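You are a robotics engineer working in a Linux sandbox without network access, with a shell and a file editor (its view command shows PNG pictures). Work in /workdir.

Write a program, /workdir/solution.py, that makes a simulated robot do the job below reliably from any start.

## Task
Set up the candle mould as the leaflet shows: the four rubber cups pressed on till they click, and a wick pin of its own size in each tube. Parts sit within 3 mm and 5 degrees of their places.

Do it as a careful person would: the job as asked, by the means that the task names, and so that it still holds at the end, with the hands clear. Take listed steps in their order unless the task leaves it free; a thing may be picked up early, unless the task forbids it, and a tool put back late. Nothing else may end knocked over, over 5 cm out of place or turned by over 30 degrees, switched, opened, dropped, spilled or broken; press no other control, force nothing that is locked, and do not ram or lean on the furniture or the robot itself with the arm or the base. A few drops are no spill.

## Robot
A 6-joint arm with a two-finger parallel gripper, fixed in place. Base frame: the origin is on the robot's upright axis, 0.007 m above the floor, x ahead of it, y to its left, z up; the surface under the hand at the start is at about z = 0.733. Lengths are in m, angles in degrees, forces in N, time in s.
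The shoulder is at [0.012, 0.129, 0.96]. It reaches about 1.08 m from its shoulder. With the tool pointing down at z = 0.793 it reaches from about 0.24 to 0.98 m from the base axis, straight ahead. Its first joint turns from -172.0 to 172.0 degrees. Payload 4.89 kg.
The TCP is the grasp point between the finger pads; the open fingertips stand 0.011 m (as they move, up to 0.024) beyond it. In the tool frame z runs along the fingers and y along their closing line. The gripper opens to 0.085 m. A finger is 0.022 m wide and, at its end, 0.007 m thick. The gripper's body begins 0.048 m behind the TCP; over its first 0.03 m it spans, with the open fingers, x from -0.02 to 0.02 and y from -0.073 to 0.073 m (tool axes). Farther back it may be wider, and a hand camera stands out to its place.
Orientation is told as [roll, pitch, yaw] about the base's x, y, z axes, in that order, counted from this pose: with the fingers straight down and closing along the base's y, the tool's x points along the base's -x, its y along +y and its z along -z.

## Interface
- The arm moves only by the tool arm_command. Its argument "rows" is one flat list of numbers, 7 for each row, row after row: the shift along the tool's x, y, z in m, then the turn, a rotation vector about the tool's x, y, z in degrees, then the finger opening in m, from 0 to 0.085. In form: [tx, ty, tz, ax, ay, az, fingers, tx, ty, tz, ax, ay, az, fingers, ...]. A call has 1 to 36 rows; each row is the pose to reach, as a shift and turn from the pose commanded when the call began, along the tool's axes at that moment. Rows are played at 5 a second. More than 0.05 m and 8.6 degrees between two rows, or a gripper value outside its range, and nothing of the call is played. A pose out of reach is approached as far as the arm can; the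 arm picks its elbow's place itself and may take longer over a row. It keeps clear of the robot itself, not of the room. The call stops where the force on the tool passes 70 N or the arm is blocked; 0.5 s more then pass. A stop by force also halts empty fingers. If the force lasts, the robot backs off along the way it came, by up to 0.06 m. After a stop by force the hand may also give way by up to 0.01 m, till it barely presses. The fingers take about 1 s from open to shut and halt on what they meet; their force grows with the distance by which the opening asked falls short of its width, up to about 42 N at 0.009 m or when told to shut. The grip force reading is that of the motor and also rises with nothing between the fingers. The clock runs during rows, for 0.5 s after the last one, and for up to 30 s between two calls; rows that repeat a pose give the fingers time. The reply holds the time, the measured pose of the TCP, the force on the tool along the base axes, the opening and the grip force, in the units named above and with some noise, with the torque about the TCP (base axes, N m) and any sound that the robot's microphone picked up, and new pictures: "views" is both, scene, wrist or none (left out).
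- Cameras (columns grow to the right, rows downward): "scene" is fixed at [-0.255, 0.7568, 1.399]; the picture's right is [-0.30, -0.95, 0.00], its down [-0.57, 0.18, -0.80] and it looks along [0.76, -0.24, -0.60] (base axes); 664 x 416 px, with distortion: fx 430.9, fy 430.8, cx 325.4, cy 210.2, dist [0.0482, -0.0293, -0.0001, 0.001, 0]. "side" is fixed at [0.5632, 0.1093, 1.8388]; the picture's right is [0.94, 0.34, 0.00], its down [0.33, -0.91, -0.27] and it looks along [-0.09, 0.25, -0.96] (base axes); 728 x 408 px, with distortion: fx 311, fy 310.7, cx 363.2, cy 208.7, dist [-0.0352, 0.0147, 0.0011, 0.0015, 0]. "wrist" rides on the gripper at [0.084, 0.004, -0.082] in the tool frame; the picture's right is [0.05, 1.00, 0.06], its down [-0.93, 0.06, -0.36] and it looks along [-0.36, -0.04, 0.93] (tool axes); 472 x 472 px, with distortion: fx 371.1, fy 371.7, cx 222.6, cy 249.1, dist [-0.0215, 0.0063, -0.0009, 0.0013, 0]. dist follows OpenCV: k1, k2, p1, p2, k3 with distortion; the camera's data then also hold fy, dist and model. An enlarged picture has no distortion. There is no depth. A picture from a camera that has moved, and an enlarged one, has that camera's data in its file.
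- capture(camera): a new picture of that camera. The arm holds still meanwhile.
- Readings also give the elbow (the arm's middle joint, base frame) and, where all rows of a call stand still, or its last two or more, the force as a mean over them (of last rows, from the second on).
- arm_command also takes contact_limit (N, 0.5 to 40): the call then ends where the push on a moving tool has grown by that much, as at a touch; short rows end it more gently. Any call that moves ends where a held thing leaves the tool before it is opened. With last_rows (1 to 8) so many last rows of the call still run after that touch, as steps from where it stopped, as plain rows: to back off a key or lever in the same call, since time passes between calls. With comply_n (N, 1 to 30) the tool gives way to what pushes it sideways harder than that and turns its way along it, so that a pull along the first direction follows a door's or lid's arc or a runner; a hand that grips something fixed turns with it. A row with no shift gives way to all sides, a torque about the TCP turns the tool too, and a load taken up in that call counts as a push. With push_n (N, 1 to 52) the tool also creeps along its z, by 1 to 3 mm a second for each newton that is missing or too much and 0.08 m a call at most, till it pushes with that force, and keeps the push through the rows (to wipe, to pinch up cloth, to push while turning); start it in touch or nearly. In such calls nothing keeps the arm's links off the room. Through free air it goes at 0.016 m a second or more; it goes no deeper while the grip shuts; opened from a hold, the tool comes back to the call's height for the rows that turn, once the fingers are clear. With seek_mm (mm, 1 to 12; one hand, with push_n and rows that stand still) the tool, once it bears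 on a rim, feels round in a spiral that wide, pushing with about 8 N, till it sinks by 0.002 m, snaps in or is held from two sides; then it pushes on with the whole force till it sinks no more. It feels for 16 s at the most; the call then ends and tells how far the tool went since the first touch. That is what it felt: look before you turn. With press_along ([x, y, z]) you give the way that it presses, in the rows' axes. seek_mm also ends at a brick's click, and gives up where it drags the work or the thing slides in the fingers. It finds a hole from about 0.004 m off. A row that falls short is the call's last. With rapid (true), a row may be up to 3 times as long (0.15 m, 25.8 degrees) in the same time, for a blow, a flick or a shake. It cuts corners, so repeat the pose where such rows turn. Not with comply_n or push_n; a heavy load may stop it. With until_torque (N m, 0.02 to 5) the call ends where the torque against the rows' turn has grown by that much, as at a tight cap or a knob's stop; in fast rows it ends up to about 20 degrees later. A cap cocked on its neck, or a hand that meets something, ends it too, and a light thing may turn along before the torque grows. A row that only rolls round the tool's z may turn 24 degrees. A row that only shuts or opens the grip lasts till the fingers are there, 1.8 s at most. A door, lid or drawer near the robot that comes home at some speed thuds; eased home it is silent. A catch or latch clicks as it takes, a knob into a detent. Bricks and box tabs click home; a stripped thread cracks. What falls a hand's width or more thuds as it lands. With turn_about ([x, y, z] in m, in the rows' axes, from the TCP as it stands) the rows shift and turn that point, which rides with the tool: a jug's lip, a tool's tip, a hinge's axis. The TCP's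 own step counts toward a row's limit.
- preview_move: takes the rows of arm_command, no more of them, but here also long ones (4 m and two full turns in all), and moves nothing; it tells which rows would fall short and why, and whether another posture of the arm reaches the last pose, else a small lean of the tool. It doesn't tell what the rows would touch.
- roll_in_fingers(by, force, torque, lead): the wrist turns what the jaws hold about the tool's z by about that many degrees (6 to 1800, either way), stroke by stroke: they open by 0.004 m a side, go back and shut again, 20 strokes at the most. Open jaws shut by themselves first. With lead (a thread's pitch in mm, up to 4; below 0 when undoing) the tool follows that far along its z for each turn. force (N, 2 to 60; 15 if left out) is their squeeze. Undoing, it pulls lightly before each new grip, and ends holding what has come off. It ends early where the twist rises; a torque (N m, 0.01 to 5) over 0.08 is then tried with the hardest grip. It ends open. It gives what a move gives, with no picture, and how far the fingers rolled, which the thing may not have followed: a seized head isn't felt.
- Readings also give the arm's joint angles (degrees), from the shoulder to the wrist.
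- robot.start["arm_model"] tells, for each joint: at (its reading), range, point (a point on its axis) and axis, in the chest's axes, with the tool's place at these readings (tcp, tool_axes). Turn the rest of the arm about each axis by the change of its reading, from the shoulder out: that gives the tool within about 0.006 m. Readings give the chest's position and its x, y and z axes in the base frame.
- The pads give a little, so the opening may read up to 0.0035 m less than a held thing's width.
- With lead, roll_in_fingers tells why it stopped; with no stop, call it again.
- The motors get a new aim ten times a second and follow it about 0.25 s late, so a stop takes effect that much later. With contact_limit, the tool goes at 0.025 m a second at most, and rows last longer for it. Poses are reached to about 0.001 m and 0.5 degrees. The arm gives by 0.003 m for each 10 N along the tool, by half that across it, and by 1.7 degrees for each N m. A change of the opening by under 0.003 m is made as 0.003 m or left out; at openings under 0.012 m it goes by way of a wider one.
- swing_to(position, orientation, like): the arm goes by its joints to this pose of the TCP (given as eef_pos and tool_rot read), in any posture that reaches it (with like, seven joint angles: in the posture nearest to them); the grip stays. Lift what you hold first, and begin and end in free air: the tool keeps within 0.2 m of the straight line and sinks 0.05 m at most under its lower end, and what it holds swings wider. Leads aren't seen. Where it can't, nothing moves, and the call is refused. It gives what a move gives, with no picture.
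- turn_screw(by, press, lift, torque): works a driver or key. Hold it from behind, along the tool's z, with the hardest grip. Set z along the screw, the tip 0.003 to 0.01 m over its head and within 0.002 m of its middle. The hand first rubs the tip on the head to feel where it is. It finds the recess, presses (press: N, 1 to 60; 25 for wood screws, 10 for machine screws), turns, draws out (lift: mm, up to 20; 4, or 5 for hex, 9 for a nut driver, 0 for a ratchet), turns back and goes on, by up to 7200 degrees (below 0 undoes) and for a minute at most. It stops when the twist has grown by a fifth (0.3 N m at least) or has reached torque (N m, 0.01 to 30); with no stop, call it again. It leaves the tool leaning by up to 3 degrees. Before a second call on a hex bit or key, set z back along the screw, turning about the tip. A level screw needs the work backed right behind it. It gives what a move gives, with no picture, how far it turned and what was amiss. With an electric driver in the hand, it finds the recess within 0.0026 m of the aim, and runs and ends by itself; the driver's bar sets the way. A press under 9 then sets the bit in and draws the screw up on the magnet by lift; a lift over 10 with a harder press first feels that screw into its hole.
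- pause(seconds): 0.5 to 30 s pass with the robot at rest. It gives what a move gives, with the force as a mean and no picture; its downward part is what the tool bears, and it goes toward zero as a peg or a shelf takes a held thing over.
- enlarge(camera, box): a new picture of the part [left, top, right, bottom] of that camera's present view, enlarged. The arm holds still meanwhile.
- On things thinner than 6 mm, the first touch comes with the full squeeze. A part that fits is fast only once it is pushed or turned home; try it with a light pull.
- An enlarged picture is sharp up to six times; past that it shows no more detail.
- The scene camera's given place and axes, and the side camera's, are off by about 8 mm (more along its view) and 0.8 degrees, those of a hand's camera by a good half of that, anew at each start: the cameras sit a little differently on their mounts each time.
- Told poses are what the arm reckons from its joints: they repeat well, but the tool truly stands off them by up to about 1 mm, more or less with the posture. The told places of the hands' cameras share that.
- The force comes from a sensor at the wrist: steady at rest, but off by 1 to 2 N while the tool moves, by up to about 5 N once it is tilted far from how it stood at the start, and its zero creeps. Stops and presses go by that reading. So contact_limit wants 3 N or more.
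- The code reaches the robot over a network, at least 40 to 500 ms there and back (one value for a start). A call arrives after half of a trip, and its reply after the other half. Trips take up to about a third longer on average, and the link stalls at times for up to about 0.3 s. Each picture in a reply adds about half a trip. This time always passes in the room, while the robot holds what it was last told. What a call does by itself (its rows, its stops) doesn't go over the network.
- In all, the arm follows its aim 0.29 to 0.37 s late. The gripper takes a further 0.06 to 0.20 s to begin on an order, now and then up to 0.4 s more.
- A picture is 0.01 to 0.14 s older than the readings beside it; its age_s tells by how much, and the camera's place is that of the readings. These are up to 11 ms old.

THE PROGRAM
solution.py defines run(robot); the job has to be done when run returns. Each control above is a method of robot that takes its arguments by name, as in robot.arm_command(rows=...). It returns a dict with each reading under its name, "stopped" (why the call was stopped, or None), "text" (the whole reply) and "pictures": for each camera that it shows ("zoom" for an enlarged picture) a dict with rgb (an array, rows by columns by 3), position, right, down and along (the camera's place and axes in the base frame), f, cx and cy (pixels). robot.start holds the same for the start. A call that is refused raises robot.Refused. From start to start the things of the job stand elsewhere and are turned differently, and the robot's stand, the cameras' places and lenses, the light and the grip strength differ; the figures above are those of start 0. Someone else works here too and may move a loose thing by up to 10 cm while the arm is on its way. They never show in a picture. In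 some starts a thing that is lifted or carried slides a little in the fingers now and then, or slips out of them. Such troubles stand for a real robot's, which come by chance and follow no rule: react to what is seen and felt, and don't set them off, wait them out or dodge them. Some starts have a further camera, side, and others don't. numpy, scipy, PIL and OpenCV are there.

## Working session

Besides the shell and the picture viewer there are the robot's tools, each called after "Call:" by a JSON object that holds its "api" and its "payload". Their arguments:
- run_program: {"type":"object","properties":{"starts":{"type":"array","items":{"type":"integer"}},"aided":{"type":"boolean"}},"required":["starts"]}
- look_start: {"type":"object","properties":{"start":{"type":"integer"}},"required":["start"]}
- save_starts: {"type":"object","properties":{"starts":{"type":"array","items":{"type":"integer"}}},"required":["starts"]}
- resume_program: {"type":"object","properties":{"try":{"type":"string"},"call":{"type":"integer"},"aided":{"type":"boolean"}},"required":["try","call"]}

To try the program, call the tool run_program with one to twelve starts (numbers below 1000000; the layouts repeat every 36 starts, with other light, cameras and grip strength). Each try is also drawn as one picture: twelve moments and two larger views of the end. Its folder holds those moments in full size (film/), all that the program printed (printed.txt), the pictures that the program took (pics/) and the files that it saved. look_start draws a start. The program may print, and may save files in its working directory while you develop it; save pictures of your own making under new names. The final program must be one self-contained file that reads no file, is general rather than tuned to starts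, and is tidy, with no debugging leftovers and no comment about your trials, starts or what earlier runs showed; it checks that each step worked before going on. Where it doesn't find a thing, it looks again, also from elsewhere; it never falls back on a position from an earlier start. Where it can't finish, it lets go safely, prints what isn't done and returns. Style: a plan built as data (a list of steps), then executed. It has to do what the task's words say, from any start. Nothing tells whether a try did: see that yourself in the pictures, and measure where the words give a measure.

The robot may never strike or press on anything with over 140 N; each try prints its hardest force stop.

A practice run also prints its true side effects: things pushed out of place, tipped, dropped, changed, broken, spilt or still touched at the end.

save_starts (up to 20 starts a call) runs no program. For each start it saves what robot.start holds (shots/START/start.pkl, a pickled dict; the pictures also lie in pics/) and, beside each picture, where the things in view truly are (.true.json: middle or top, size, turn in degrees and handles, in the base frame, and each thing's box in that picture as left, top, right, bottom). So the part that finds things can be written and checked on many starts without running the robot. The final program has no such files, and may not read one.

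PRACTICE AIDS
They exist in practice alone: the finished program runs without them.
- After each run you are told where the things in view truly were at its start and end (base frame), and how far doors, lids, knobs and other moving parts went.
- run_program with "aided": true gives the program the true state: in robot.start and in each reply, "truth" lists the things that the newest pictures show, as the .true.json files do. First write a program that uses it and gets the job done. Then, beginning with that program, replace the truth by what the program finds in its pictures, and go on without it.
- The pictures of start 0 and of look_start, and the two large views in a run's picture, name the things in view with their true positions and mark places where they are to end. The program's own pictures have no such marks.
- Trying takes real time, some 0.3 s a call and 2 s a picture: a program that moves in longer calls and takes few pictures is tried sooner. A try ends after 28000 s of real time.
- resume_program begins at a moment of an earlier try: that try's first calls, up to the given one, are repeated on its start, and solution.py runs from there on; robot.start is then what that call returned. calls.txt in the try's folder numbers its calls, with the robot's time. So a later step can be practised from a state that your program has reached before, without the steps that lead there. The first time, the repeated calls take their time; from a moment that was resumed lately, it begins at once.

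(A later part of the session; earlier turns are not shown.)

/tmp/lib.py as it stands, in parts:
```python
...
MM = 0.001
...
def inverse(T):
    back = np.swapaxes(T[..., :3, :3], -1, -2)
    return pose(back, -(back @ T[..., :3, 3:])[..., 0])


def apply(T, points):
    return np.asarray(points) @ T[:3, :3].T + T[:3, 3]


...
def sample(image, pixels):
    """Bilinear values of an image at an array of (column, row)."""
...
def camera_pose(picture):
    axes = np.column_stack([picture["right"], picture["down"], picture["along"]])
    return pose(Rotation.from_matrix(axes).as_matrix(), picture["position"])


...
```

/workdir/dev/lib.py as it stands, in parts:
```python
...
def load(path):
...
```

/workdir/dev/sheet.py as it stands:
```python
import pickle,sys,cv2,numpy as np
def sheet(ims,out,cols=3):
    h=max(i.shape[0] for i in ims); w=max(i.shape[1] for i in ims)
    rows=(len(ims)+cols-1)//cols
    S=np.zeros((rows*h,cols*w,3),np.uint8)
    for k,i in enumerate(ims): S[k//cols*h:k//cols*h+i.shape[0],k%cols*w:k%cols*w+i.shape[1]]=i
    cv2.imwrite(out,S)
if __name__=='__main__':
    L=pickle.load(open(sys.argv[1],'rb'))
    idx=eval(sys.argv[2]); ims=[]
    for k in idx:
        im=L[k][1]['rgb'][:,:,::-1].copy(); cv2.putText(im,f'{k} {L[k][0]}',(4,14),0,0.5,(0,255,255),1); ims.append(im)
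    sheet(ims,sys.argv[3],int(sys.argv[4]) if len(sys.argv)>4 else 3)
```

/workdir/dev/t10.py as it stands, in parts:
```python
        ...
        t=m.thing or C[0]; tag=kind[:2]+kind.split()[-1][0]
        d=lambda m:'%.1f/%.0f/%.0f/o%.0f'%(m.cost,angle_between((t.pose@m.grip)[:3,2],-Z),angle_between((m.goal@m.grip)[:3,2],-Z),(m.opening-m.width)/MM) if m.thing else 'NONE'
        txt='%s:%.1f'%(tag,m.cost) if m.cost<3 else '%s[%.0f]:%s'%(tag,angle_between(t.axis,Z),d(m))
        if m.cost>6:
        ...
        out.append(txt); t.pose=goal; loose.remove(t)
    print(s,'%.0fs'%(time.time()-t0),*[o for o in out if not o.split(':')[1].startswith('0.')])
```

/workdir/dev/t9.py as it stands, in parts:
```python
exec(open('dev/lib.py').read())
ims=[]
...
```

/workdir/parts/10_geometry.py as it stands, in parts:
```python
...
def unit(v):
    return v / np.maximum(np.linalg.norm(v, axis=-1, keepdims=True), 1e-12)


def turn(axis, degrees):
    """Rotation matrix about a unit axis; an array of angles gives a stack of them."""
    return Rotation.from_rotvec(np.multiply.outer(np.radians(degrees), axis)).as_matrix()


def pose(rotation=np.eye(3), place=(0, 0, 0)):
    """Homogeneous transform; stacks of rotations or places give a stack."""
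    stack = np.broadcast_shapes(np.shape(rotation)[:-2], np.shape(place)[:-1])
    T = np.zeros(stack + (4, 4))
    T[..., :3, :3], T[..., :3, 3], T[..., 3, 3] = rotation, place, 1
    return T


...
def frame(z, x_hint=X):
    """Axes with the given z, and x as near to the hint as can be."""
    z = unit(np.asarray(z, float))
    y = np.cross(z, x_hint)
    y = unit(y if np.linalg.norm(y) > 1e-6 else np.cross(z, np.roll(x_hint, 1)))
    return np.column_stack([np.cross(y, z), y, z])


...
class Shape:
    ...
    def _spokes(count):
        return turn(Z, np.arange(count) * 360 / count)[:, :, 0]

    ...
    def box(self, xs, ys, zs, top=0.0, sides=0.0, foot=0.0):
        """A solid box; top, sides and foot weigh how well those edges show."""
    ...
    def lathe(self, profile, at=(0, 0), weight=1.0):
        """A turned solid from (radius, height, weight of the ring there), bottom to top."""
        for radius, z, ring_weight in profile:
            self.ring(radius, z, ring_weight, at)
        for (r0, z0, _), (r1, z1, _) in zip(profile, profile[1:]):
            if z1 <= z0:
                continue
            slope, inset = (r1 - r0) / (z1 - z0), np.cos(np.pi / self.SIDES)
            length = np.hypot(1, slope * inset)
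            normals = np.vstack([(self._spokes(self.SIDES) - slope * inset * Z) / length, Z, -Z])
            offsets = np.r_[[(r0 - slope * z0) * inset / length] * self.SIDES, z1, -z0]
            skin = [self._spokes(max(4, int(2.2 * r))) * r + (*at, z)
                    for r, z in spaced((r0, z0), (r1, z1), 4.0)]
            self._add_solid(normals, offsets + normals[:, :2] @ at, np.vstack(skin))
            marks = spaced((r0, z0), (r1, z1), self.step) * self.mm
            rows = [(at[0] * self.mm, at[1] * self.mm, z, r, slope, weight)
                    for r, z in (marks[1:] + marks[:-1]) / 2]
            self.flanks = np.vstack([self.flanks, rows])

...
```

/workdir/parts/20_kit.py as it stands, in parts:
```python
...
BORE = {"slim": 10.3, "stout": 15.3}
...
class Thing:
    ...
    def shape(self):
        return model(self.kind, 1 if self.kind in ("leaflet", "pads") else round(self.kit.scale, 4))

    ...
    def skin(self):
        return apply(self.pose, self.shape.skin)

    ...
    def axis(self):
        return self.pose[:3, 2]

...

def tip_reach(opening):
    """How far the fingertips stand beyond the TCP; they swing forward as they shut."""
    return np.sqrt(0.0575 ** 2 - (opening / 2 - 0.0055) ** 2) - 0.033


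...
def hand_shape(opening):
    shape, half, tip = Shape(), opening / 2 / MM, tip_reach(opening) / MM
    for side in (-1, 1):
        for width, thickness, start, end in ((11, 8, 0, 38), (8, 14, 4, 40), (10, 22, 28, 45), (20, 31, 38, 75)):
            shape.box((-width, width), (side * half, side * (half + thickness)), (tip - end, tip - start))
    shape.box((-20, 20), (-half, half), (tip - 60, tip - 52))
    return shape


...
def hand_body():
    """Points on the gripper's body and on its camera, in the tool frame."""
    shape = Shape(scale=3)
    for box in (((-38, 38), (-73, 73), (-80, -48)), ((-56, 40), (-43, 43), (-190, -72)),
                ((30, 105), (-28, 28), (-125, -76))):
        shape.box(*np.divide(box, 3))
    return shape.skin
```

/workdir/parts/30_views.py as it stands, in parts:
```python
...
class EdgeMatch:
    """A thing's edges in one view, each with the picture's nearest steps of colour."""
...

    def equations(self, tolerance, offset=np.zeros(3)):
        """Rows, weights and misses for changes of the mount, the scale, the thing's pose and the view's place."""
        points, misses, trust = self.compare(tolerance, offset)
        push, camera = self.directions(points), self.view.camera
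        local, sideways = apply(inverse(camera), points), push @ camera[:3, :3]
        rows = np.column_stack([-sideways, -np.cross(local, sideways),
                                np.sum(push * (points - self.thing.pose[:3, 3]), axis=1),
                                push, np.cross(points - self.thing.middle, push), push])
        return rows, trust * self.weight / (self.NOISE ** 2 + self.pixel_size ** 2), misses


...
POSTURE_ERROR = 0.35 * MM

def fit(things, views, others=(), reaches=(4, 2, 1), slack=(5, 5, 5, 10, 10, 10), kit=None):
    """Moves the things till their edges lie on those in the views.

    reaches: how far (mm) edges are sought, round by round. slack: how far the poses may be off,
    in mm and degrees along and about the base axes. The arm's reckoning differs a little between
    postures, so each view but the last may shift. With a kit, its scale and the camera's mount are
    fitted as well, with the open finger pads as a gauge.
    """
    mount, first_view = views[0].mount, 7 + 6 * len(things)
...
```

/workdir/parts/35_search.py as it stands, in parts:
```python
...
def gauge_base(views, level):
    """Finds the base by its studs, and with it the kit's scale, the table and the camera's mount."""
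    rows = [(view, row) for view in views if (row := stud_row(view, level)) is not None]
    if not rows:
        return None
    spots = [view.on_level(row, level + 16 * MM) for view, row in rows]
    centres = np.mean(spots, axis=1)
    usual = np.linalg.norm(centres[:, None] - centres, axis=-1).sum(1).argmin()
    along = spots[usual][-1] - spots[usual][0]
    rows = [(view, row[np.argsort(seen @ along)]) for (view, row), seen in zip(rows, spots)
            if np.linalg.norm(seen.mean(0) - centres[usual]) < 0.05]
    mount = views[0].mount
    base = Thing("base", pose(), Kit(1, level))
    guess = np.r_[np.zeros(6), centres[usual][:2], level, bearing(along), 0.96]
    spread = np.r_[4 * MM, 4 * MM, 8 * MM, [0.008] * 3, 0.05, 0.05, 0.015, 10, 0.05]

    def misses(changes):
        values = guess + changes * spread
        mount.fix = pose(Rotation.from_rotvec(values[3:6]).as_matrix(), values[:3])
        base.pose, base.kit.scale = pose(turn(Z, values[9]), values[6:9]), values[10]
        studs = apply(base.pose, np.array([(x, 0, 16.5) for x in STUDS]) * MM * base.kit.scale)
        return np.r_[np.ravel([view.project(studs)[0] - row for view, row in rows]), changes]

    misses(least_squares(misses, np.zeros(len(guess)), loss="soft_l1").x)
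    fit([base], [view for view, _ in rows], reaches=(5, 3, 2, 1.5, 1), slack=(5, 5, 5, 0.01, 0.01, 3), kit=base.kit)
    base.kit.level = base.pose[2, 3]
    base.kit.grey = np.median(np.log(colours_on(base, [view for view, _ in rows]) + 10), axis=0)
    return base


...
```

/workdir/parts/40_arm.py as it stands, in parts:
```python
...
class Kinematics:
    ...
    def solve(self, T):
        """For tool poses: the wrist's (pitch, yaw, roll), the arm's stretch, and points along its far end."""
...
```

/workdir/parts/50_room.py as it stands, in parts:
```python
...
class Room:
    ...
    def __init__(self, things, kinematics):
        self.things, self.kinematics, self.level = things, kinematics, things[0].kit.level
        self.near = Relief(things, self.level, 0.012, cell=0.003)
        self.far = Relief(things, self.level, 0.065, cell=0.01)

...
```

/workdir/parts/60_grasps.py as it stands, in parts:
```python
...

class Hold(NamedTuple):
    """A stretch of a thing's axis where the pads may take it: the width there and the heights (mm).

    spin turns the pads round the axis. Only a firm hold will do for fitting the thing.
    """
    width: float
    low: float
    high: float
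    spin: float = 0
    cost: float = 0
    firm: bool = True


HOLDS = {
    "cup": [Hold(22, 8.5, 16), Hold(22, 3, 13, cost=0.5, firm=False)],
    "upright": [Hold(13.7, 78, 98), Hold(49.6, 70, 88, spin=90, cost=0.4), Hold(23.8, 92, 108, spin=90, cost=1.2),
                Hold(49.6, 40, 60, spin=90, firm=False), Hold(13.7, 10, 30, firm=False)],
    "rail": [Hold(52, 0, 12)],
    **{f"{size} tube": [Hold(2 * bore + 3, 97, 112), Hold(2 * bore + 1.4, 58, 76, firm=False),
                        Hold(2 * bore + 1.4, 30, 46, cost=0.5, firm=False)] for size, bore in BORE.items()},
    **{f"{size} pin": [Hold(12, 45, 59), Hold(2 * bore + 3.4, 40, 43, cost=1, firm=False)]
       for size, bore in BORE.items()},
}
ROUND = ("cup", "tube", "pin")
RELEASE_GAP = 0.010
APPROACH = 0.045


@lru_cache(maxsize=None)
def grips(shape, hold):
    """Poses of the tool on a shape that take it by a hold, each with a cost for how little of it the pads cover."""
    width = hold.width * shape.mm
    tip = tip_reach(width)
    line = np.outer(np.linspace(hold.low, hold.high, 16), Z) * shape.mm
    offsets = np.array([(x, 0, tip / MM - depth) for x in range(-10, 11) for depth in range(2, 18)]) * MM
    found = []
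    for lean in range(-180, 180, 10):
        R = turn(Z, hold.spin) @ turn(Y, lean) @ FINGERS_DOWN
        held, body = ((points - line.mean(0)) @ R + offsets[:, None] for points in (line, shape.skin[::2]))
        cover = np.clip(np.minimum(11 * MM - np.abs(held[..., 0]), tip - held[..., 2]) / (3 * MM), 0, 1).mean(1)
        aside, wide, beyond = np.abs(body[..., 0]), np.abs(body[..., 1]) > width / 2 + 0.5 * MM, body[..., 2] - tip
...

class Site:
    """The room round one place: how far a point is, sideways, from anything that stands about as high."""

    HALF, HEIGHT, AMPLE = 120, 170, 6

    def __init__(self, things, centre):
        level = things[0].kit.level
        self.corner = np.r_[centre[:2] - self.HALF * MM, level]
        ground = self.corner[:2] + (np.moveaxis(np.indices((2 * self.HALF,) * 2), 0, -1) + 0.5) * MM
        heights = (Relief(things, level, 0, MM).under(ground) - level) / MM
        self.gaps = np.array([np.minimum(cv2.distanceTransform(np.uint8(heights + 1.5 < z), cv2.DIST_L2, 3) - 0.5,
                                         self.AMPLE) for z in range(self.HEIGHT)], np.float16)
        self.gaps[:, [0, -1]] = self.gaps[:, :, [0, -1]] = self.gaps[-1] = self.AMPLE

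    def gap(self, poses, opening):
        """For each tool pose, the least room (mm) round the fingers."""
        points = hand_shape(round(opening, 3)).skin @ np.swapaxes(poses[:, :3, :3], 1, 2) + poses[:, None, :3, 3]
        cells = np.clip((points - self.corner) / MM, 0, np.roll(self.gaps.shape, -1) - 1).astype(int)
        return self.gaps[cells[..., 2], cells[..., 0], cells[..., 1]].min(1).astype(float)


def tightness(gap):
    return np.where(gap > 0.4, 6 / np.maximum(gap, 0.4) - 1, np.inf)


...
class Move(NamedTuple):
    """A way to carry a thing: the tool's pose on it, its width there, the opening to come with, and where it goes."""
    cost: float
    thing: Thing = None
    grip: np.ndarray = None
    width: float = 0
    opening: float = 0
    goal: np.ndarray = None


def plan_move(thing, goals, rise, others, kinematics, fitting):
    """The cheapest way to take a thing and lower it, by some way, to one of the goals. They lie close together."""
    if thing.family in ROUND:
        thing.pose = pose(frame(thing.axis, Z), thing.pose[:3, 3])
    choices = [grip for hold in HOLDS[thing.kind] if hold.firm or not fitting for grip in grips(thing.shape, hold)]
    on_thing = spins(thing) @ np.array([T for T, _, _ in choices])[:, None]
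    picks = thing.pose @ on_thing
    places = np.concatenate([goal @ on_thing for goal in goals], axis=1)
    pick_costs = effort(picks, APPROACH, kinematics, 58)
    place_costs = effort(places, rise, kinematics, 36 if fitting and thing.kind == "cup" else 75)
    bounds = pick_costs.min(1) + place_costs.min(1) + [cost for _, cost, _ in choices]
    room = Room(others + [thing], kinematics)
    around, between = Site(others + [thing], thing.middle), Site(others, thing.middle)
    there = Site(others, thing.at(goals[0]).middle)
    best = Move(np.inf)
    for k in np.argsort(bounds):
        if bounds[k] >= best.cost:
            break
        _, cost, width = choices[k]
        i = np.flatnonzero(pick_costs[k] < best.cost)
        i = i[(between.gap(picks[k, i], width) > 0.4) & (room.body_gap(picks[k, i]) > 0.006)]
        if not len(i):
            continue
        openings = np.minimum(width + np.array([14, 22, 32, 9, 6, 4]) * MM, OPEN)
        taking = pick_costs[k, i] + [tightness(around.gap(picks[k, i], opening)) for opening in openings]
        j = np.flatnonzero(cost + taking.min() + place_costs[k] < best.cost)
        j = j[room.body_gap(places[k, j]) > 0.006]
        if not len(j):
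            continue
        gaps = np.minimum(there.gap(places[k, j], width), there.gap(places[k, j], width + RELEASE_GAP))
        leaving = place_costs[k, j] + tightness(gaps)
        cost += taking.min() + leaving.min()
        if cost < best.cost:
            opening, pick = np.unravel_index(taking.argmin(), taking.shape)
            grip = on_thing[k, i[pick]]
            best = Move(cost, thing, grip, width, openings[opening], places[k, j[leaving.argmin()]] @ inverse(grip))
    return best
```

Call:
{"api": "run_program", "payload": {"starts": [47], "aided": true}}

```text
start 47: the program ran to its end; ended at 134 s after 88 calls; force stops 0; side effects: none; picture: runs/014_start47/film.png
truly, at the start (base frame, m): candle mould base middle [0.61, 0.534, 0.75], turned 51.0 degrees; oak upright middle [0.195, 0.733, 0.794], turned 141.0 degrees; oak upright middle [0.296, 0.651, 0.794], turned 141.0 degrees; holed rail middle [0.291, 0.749, 0.755], turned -39.0 degrees; slim pewter tube middle [0.695, 0.402, 0.795], turned 67.0 degrees; slim wick pin middle [0.575, 0.3, 0.749], turned 110.0 degrees; stout pewter tube middle [0.728, 0.136, 0.787], turned -169.0 degrees; stout wick pin middle [0.817, 0.085, 0.746], turned -8.0 degrees; stout pewter tube middle [0.925, 0.295, 0.787], turned 162.0 degrees; stout wick pin middle [0.898, 0.166, 0.746], turned 13.0 degrees; slim pewter tube middle [0.603, 0.25, 0.747], turned -131.0 degrees; slim wick pin middle [0.633, 0.261, 0.749], turned -46.0 degrees; rubber cup middle [0.155, 0.675, 0.75], turned -73.0 degrees; rubber cup middle [0.3, 0.602, 0.75], turned 114.0 degrees; rubber cup middle [0.262, 0.581, 0.75], turned 81.0 degrees; rubber cup middle [0.343, 0.563, 0.742], turned -26.0 degrees
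truly, at the end (base frame, m): candle mould base middle [0.61, 0.534, 0.75], turned 51.0 degrees; oak upright middle [0.195, 0.733, 0.794], turned 141.0 degrees; oak upright middle [0.296, 0.651, 0.794], turned 141.0 degrees; holed rail middle [0.291, 0.749, 0.755], turned -39.0 degrees; slim pewter tube middle [0.687, 0.391, 0.795], turned 65.0 degrees; slim wick pin middle [0.57, 0.298, 0.749], turned 104.0 degrees; stout pewter tube middle [0.728, 0.136, 0.787], turned -169.0 degrees; stout wick pin middle [0.817, 0.085, 0.746], turned -8.0 degrees; stout pewter tube middle [0.925, 0.295, 0.787], turned 162.0 degrees; stout wick pin middle [0.898, 0.166, 0.746], turned 13.0 degrees; slim pewter tube middle [0.603, 0.25, 0.747], turned -131.0 degrees; slim wick pin middle [0.633, 0.261, 0.749], turned -46.0 degrees; rubber cup middle [0.155, 0.675, 0.75], turned -73.0 degrees; rubber cup middle [0.3, 0.602, 0.75], turned 114.0 degrees; rubber cup middle [0.262, 0.581, 0.75], turned 81.0 degrees; rubber cup middle [0.343, 0.563, 0.742], turned -26.0 degrees
```

```bash
cd /workdir && cat runs/014_start47/out.txt; cat > dev/t11.py <<'EOF'
exec(open('dev/lib.py').read())
L=pickle.load(open('runs/014_start47/hand.pkl','rb')); ims=[]
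for i in (0,2,1,3,7,8):
    T,w,p=L[i]; C=camera_pose(p); eye=apply(inverse(T),C[:3,3]); ax=1 if abs(eye[0])>abs(eye[1]) else 0
    half,mid=(60,-25) if i%2==0 else (150,-110)
    g=np.linspace(-half,half,480); P=np.zeros((480,480,3)); P[...,ax]=g[None]; P[...,2]=g[:,None]+mid
    q=apply(inverse(C)@T,P*MM); im=sample(p['rgb'],q[...,:2]/q[...,2:]*p['f']+(p['cx'],p['cy']))[:,:,::-1]; im=(255*(im/255.)**.6).astype(np.uint8).copy()
    stp=10 if i%2==0 else 25
    for a in range(-half,half+1,stp):
        u=int((a+half)*240/half); cv2.putText(im,str(a),(u-10,10),0,.33,(0,255,255))
        for b in range(-300,100,stp):
            v=int((b-mid+half)*240/half); cv2.circle(im,(u,v),1,(0,255,255),-1); cv2.putText(im,str(b),(0,v+3),0,.33,(0,255,255))
    ims.append(im); print(eye,w)
sheet(ims,'v/x.png',3)
EOF
python dev/t11.py
```

```text
depth 3.0 thick 6.9 moved 0.8 [-0.3, 0.8, 0.1] True 0.0243
depth 8.0 thick 12.5 moved 5.2 [1.0, 1.5, -0.5] True 0.0239
depth 13.0 thick 13.5 moved 1.7 [1.3, 2.0, 0.1] False 0.0239
depth 18.0 thick 13.7 moved 0.9 [0.2, 2.0, 0.0] False 0.0239
depth 22.0 thick 13.8 moved 0.3 [1.5, 1.8, 0.3] False 0.0239
depth 26.0 thick 13.6 moved 0.8 [1.0, 1.7, 0.4] False 0.0239
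depth 30.0 thick 14.0 moved 1.8 [0.8, 2.2, 0.4] False 0.0239
depth 34.0 thick 14.5 moved 1.8 [0.3, 2.6, 0.2] False 0.0239
depth 38.0 thick 15.6 moved 1.3 [-0.8, -0.2, -0.3] True 0.0243
depth 42.0 thick 22.7 moved 2.9 [-0.2, 0.2, -0.3] True 0.0243
depth 43.2 thick 24.0 moved 0.9 [0.2, -0.1, 0.7] True 0.0243
(array([ 1.92941898, 55.03023898, 86.63621983]), np.float64(0.9291001970449867))
(array([ 1.92941898, 55.03023898, -3.36378017]), np.float64(0.9291001970449867))
(array([ 1.92941898, 55.03023898, -3.36378017]), np.float64(0.9291001970449867))
(array([ 1.92941898, 55.03023898, 86.63621983]), np.float64(0.9291001970449867))
(array([ 1.92941898, 55.03023898, 86.63621983]), np.float64(0.9291001970449867))
[ 0.4340656  -0.00525075 -0.04178055] 0.0243
[ 0.00010233  0.43488774 -0.039771  ] 0.0243
[ 0.4340656  -0.00525075 -0.04178055] 0.0243
[ 0.00010233  0.43488774 -0.039771  ] 0.0243
[ 0.43480381 -0.00053145 -0.04278299] 0.0851
[ 0.43502256  0.00001997 -0.03881899] 0.0051
```

View /workdir/v/x.png

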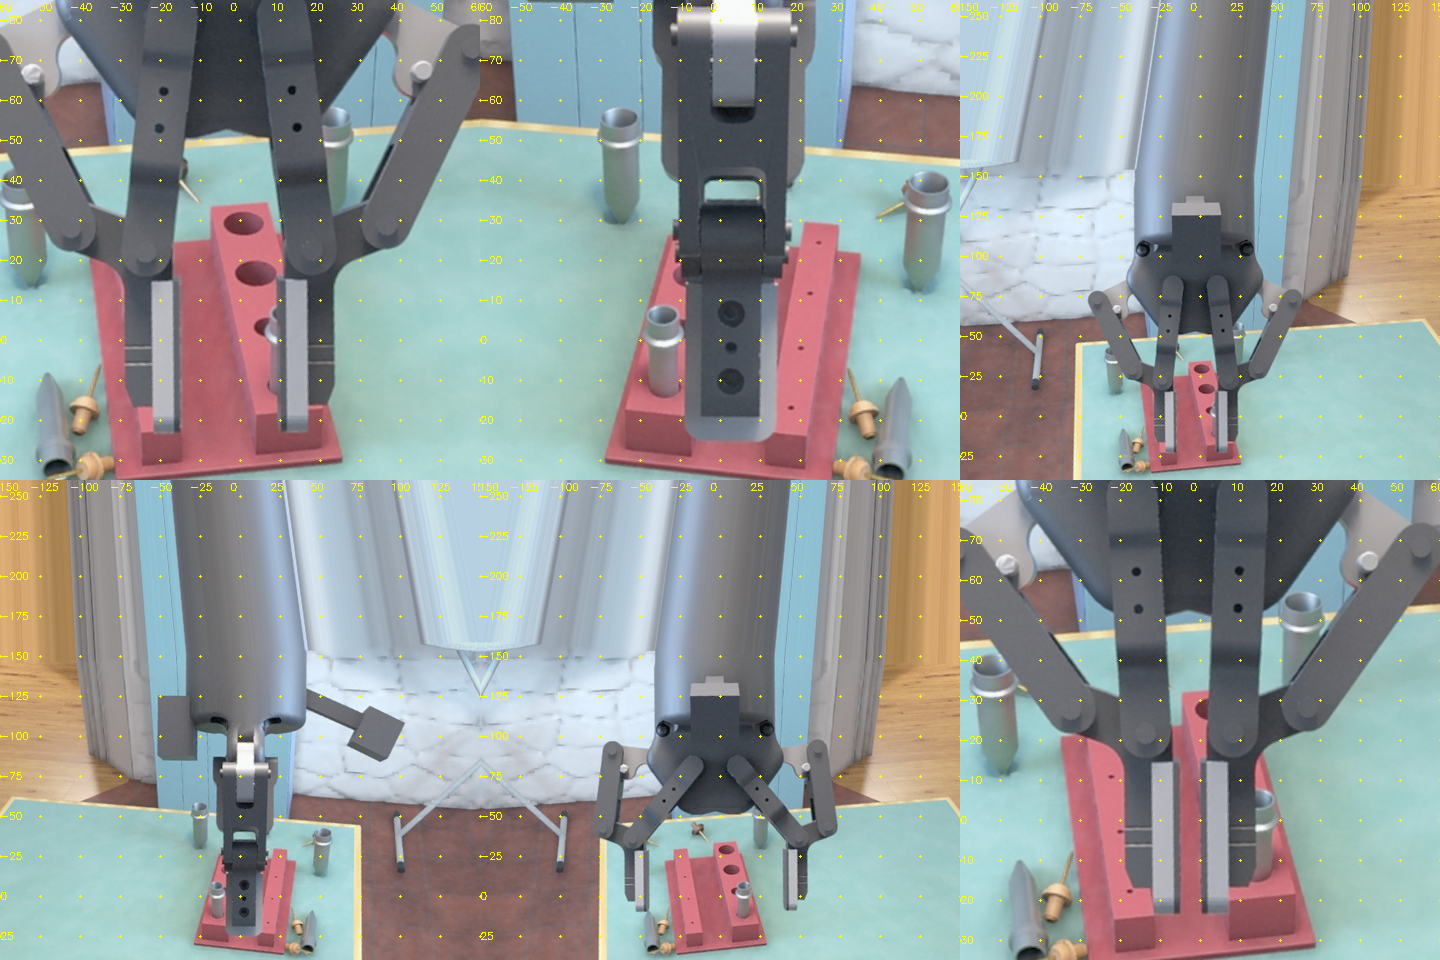

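```bash
cd /workdir && python - <<'EOF'
import re
def sub(f,a,b,n=1):
    s=open(f).read(); assert s.count(a)>=1,(f,a); open(f,'w').write(s.replace(a,b))
f='parts/20_kit.py'
sub(f,"((11, 8, 0, 38), (8, 14, 4, 40), (10, 22, 28, 45), (20, 31, 38, 75))","FINGER")
sub(f,'''def tip_reach(opening):''','''# A finger as boxes (mm): half the width, the thickness, and from where to where behind the tip.
FINGER = ((11, 7, 0, 38), (7.5, 13.7, 6, 40), (13, 22, 39, 46), (15, 30, 44, 62), (15, 38, 62, 78))
# Behind the fingers (mm, tool frame): the linkage, the barrel, the plug, the camera and its bracket.
BODY = (((-19, 19), (-70, 70), (-105, -55)), ((-39, 39), (-39, 39), (-190, -103)), ((-54, -29), (-17, 17), (-126, -84)),
        ((62, 105), (-22, 22), (-123, -80)), ((38, 64), (-8, 8), (-126, -106)))


def tip_reach(opening):''')
sub(f,'''(((-38, 38), (-73, 73), (-80, -48)), ((-56, 40), (-43, 43), (-190, -72)),
                ((30, 105), (-28, 28), (-125, -76))):''','BODY:')
sub(f,"shape.box((-20, 20), (-half, half), (tip - 60, tip - 52))","shape.box((-19, 19), (-half, half), (-56, -50))")
sub('parts/10_geometry.py',"self._spokes(max(4, int(2.2 * r)))","self._spokes(4 * int(0.55 * r + 1))")
f='parts/30_views.py'
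sub(f,'''    def equations(self, tolerance, offset=np.zeros(3)):''','''    def equations(self, tolerance, pivot=np.eye(4), offset=np.zeros(3)):''')
sub(f,'''push, np.cross(points - self.thing.middle, push), push])''','''push @ pivot[:3, :3], np.cross(points - pivot[:3, 3], push) @ pivot[:3, :3], push])''')
s=open(f).read(); s=s[:s.index('def fit(')]+'''def fit(things, views, others, reaches, slack, pivot=None, kit=None):
    """Moves the things, as one body, till their edges lie on those in the views.

    reaches: how far (mm) edges are sought, round by round. slack: how far the pose may be off, in mm
    and degrees along and about the pivot's axes. The arm's reckoning differs a little between
    postures, so each view but the last may shift. With a kit, its scale and the camera's mount are
    fitted as well, with the open finger pads as a gauge.
    """
    mount = views[0].mount
    pivot = pose(place=things[0].middle) if pivot is None else pivot
    common = np.r_[4 * MM, 4 * MM, 8 * MM, [0.008] * 3, 0.03] if kit else np.full(7, 1e-9)
    spread = np.r_[common, np.multiply(slack[:3], MM), np.radians(slack[3:]), [POSTURE_ERROR] * 3 * len(views)]
    if not kit:
        spread[-3:] = 1e-9
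    total = np.zeros(len(spread))
    offsets = total[13:].reshape(-1, 3)
    for reach in np.multiply(reaches, MM):
        matches = [(j, EdgeMatch(view, thing, others, reach, offsets[j]))
                   for thing in things for j, view in enumerate(views)]
        pads = [EdgeMatch(view, Thing("pads", view.tool, kit), (), reach) for view in views[-3:] if kit]
        for tolerance in reach * np.array([0.9, 0.7, 0.5, 0.4]):
            stiffness, pull = np.eye(len(spread)), -total / spread
            terms = [(np.r_[:13, 13 + 3 * j:16 + 3 * j], *match.equations(tolerance, pivot, offsets[j]))
                     for j, match in matches]
            for columns, rows, weights, misses in terms + [(np.r_[:6], *m.equations(tolerance)) for m in pads]:
                rows = rows[:, :len(columns)] * spread[columns]
                stiffness[np.ix_(columns, columns)] += rows.T * weights @ rows
                pull[columns] += rows.T * weights @ misses
            change = np.linalg.solve(stiffness, pull) * spread
            total += change
            move = pivot @ pose(Rotation.from_rotvec(change[10:13]).as_matrix(), change[7:10]) @ inverse(pivot)
            for thing in things:
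                thing.pose = move @ thing.pose
            if kit:
                mount.fix = mount.fix @ pose(Rotation.from_rotvec(change[3:6]).as_matrix(), change[:3])
                kit.scale *= 1 + change[6]


'''
open(f,'w').write(s)
sub('parts/35_search.py',"fit([base], [view for view, _ in rows], reaches=(5, 3, 2, 1.5, 1), slack=(5, 5, 5, 0.01, 0.01, 3), kit=base.kit)","fit([base], [view for view, _ in rows], (), (5, 3, 2, 1.5, 1), (5, 5, 5, 0.01, 0.01, 3), kit=base.kit)")
sub('parts/50_room.py',"self.level, 0.012, cell=0.003","self.level, 0.01, cell=0.003")
f='parts/60_grasps.py'
s=open(f).read(); a=s.index('class Hold'); b=s.index('class Site')
s=s[:a]+'''class Hold(NamedTuple):
    """Two opposite points (mm) where the pads may take a thing, which is alike for some length up its axis.

    Only a firm hold will do for fitting the thing. bite: how far (mm) the pads should reach past the points.
    """
    left: tuple
    right: tuple
    length: float = 0
    cost: float = 0
    firm: bool = False
    bite: float = 3


def across(width, low, high, side=Y, **traits):
    return Hold(*(tuple(Z * low + side * half) for half in (-width / 2, width / 2)), high - low, **traits)


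def tube_holds(bore):
    neck = across(2 * bore + 3, 97, 112, firm=True)
    body = [across(2 * bore + 1.4, 58, 76), across(2 * bore + 1.4, 74, 90, cost=0.3),
            across(2 * bore + 1.4, 44, 60, cost=0.3), across(2 * bore + 1.4, 28, 42, cost=1)]
    collar = Hold((0, bore + 3.5, 92), (0, bore + 3.5, 95), cost=4, bite=1)
    return [neck, *body, collar]


def pin_holds(bore):
    knob, rim, wire = across(12, 45, 59, firm=True), across(2 * bore + 3.4, 40, 43, cost=1), across(3, 15, 31, cost=1.5)
    head, ends = Hold((0, 3 - bore, 33), (0, 4, 61), cost=2), Hold((0, 0, 0), (0, 2, 61), cost=2)
    return [knob, rim, wire, head, ends]


HOLDS = {
    "cup": [across(22, 8.5, 16, firm=True), across(22, 3, 13, cost=0.5)],
    "upright": [across(13.7, 78, 98, firm=True), across(49.6, 70, 88, X, cost=0.4, firm=True),
                across(23.8, 92, 108, X, cost=1.2, firm=True), across(49.6, 40, 60, X), across(13.7, 10, 30)],
    "rail": [across(52, 0, 12, firm=True)],
    **{f"{size} tube": tube_holds(bore) for size, bore in BORE.items()},
    **{f"{size} pin": pin_holds(bore) for size, bore in BORE.items()},
}
ROUND = ("cup", "tube", "pin")
RELEASE_GAP = 0.010
APPROACH = 0.045


@lru_cache(maxsize=None)
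def grips(shape, hold):
    """Poses of the tool on a shape that take it by a hold, each with its cost and the width between the pads."""
    left, right = np.multiply([hold.left, hold.right], shape.mm)
    width, closing, bite = np.linalg.norm(right - left), unit(right - left), hold.bite * MM
    tip = tip_reach(width)
    line = (left + right) / 2 + np.outer(np.linspace(0, hold.length, 16), Z) * shape.mm
    offsets = np.array([(x, 0, tip / MM - depth) for x in range(-10, 11) for depth in range(2, 18)]) * MM
    found = []
    for R in turn(closing, np.arange(0, 360, 10)) @ np.roll(frame(closing, -Z), -1, axis=1):
        held, body = ((points - line.mean(0)) @ R + offsets[:, None] for points in (line, shape.skin[::2]))
        cover = np.clip(np.minimum(11 * MM - np.abs(held[..., 0]), tip - held[..., 2]) / bite, 0, 1.5)
        cover = np.minimum(cover, 0.7 + 0.2 * cover).mean(1)
        aside, wide, beyond = np.abs(body[..., 0]), np.abs(body[..., 1]) > width / 2 + 0.5 * MM, body[..., 2] - tip
        fouled = (wide & (aside < 12.5 * MM) & (beyond < bite - 1.5 * MM)) | ((aside < 0.04) & (beyond < -0.05))
        costs = hold.cost + 4 * (1 - cover) + (np.abs(offsets[:, 0]) / 30 + (tip - offsets[:, 2]) / 100) / MM
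        kept = []
        for k in np.argsort(costs):
            apart = all(np.linalg.norm(offsets[k] - offsets[j]) > 2.5 * MM for j in kept)
            deeper = bool(kept) and offsets[k, 2] < offsets[kept[0], 2] - 1.5 * MM
            if cover[k] > 0.5 and apart and not deeper and not fouled[k].any():
                kept.append(k)
        found += [(pose(R, line.mean(0) - R @ offsets[k]), costs[k], width, hold) for k in kept]
    return found


'''+s[b:]
s=s.replace("for T, _, _ in choices","for T, *_ in choices").replace("for _, cost, _ in choices","for _, cost, *_ in choices").replace("_, cost, width = choices[k]","_, cost, width, hold = choices[k]")
s=s.replace('''        taking = pick_costs[k, i] + [tightness(around.gap(picks[k, i], opening)) for opening in openings]''','''        site = around if hold.bite > 1 else between
        taking = pick_costs[k, i] + [tightness(site.gap(picks[k, i], opening)) for opening in openings]''')
s=s.replace("    grip: np.ndarray = None\n","    hold: Hold = None\n    grip: np.ndarray = None\n").replace("Move(cost, thing, grip,","Move(cost, thing, hold, grip,")
open(f,'w').write(s)
f='dev/t10.py'
sub(f,"d=lambda m:'%.1f/%.0f/%.0f/o%.0f'%(m.cost,","d=lambda m:'%.1f/h%d/%.0f/%.0f/o%.0f'%(m.cost,HOLDS[kind].index(m.hold),")
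sub(f,"if m.cost<3 else","if m.cost<5 else")
sub(f,"if not o.split(':')[1].startswith('0.')]","if '/' in o and not('>>' in o and m.cost<0)]")
EOF
(python dev/t10.py 1,4,21,36,38,39,41,42 > /tmp/a.txt 2>&1 & python dev/t10.py 43,44,45,46,47,48,49,50,51 > /tmp/b.txt 2>&1; wait); cat /tmp/a.txt /tmp/b.txt
```

```text
1 15s slt[87]:NONE>>5.3/h5/30/4/o4 stp[124]:NONE>>2.0/h1/24/32/o14 slp[111]:NONE>>1.4/h1/21/15/o14
4 18s stt[86]:NONE>>3.1/h4/34/34/o22 slt[86]:NONE>>4.2/h5/4/4/o32 stp[124]:NONE>>2.5/h1/17/42/o22 slp[110]:NONE>>1.4/h1/20/15/o14 slp[109]:NONE>>5.7/h3/6/48/o32
21 14s slt[90]:NONE>>2.9/h4/0/4/o6 slp[60]:NONE>>1.2/h1/10/5/o22
36 15s slt[85]:NONE>>4.6/h5/20/4/o9 slp[110]:NONE>>1.4/h1/20/15/o22 slp[110]:NONE>>1.6/h1/30/5/o22
38 14s slt[87]:NONE>>4.2/h5/3/4/o14 slp[110]:NONE>>2.5/h1/10/25/o22 slp[109]:NONE>>5.2/h3/16/36/o22
39 13s slt[90]:NONE>>0.7/h0/0/4/o22 slp[110]:NONE>>1.4/h1/20/15/o22
41 14s slt[84]:NONE>>0.2/h1/4/6/o22 slt[90]:NONE>>0.2/h1/0/4/o14 stp[68]:6.6/h0/10/70/o32>>1.3/h1/8/8/o22 slp[110]:NONE>>1.4/h1/20/15/o22
42 12s slp[111]:NONE>>1.5/h1/11/25/o22 slp[110]:NONE>>1.4/h1/20/15/o14
43 15s slt[86]:NONE>>0.2/h1/4/4/o22 slt[86]:NONE>>4.2/h5/4/4/o14 slp[111]:NONE>>1.4/h1/21/15/o22 slp[110]:NONE>>4.4/h3/24/36/o32
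44 13s slp[111]:NONE>>1.4/h1/21/15/o14 slp[112]:NONE>>8.2/h3/6/57/o14[0.768, 0.221, 0.757]
45 12s stp[68]:5.5/h0/25/50/o32 stp[75]:5.4/h0/17/60/o9 slp[110]:NONE>>1.5/h1/10/25/o14 slp[110]:NONE>>1.4/h1/20/15/o22
46 18s slt[86]:NONE>>0.8/h1/6/6/o14 slt[86]:NONE>>4.2/h5/4/4/o14 stp[68]:9.5/h0/29/40/o6>>2.1/h3/5/4/o22 slp[110]:NONE>>1.7/h1/20/15/o14 slp[110]:NONE>>3.1/h1/20/15/o14
47 14s slt[87]:NONE>>1.8/h2/16/14/o32 slp[110]:NONE>>1.4/h1/20/15/o22 slp[111]:NONE>>1.5/h1/11/25/o32
48 15s slt[86]:NONE>>4.2/h5/4/4/o9 slp[110]:NONE>>1.4/h1/20/15/o14 slp[110]:NONE>>3.1/h1/23/15/o14
49 16s slt[87]:NONE>>4.2/h5/3/4/o14 stp[68]:8.5/h0/28/70/o32>>3.4/h3/23/15/o14 stp[68]:NONE>>2.2/h3/5/5/o14 slp[110]:NONE>>1.4/h1/20/15/o22 slp[111]:NONE>>5.6/h2/32/5/o9
50 15s stp[60]:NONE>>1.6/h1/0/12/o14 slp[90]:7.4/h0/22/70/o9>>3.9/h3/20/4/o22 slp[90]:6.9/h0/20/70/o6>>2.4/h0/10/5/o14
51 14s slt[87]:NONE>>0.2/h1/3/4/o22 stp[68]:5.1/h0/2/70/o9 slp[110]:NONE>>8.5/h3/27/57/o14[0.617, 0.453, 0.756] slp[111]:NONE>>1.4/h1/21/15/o14
```

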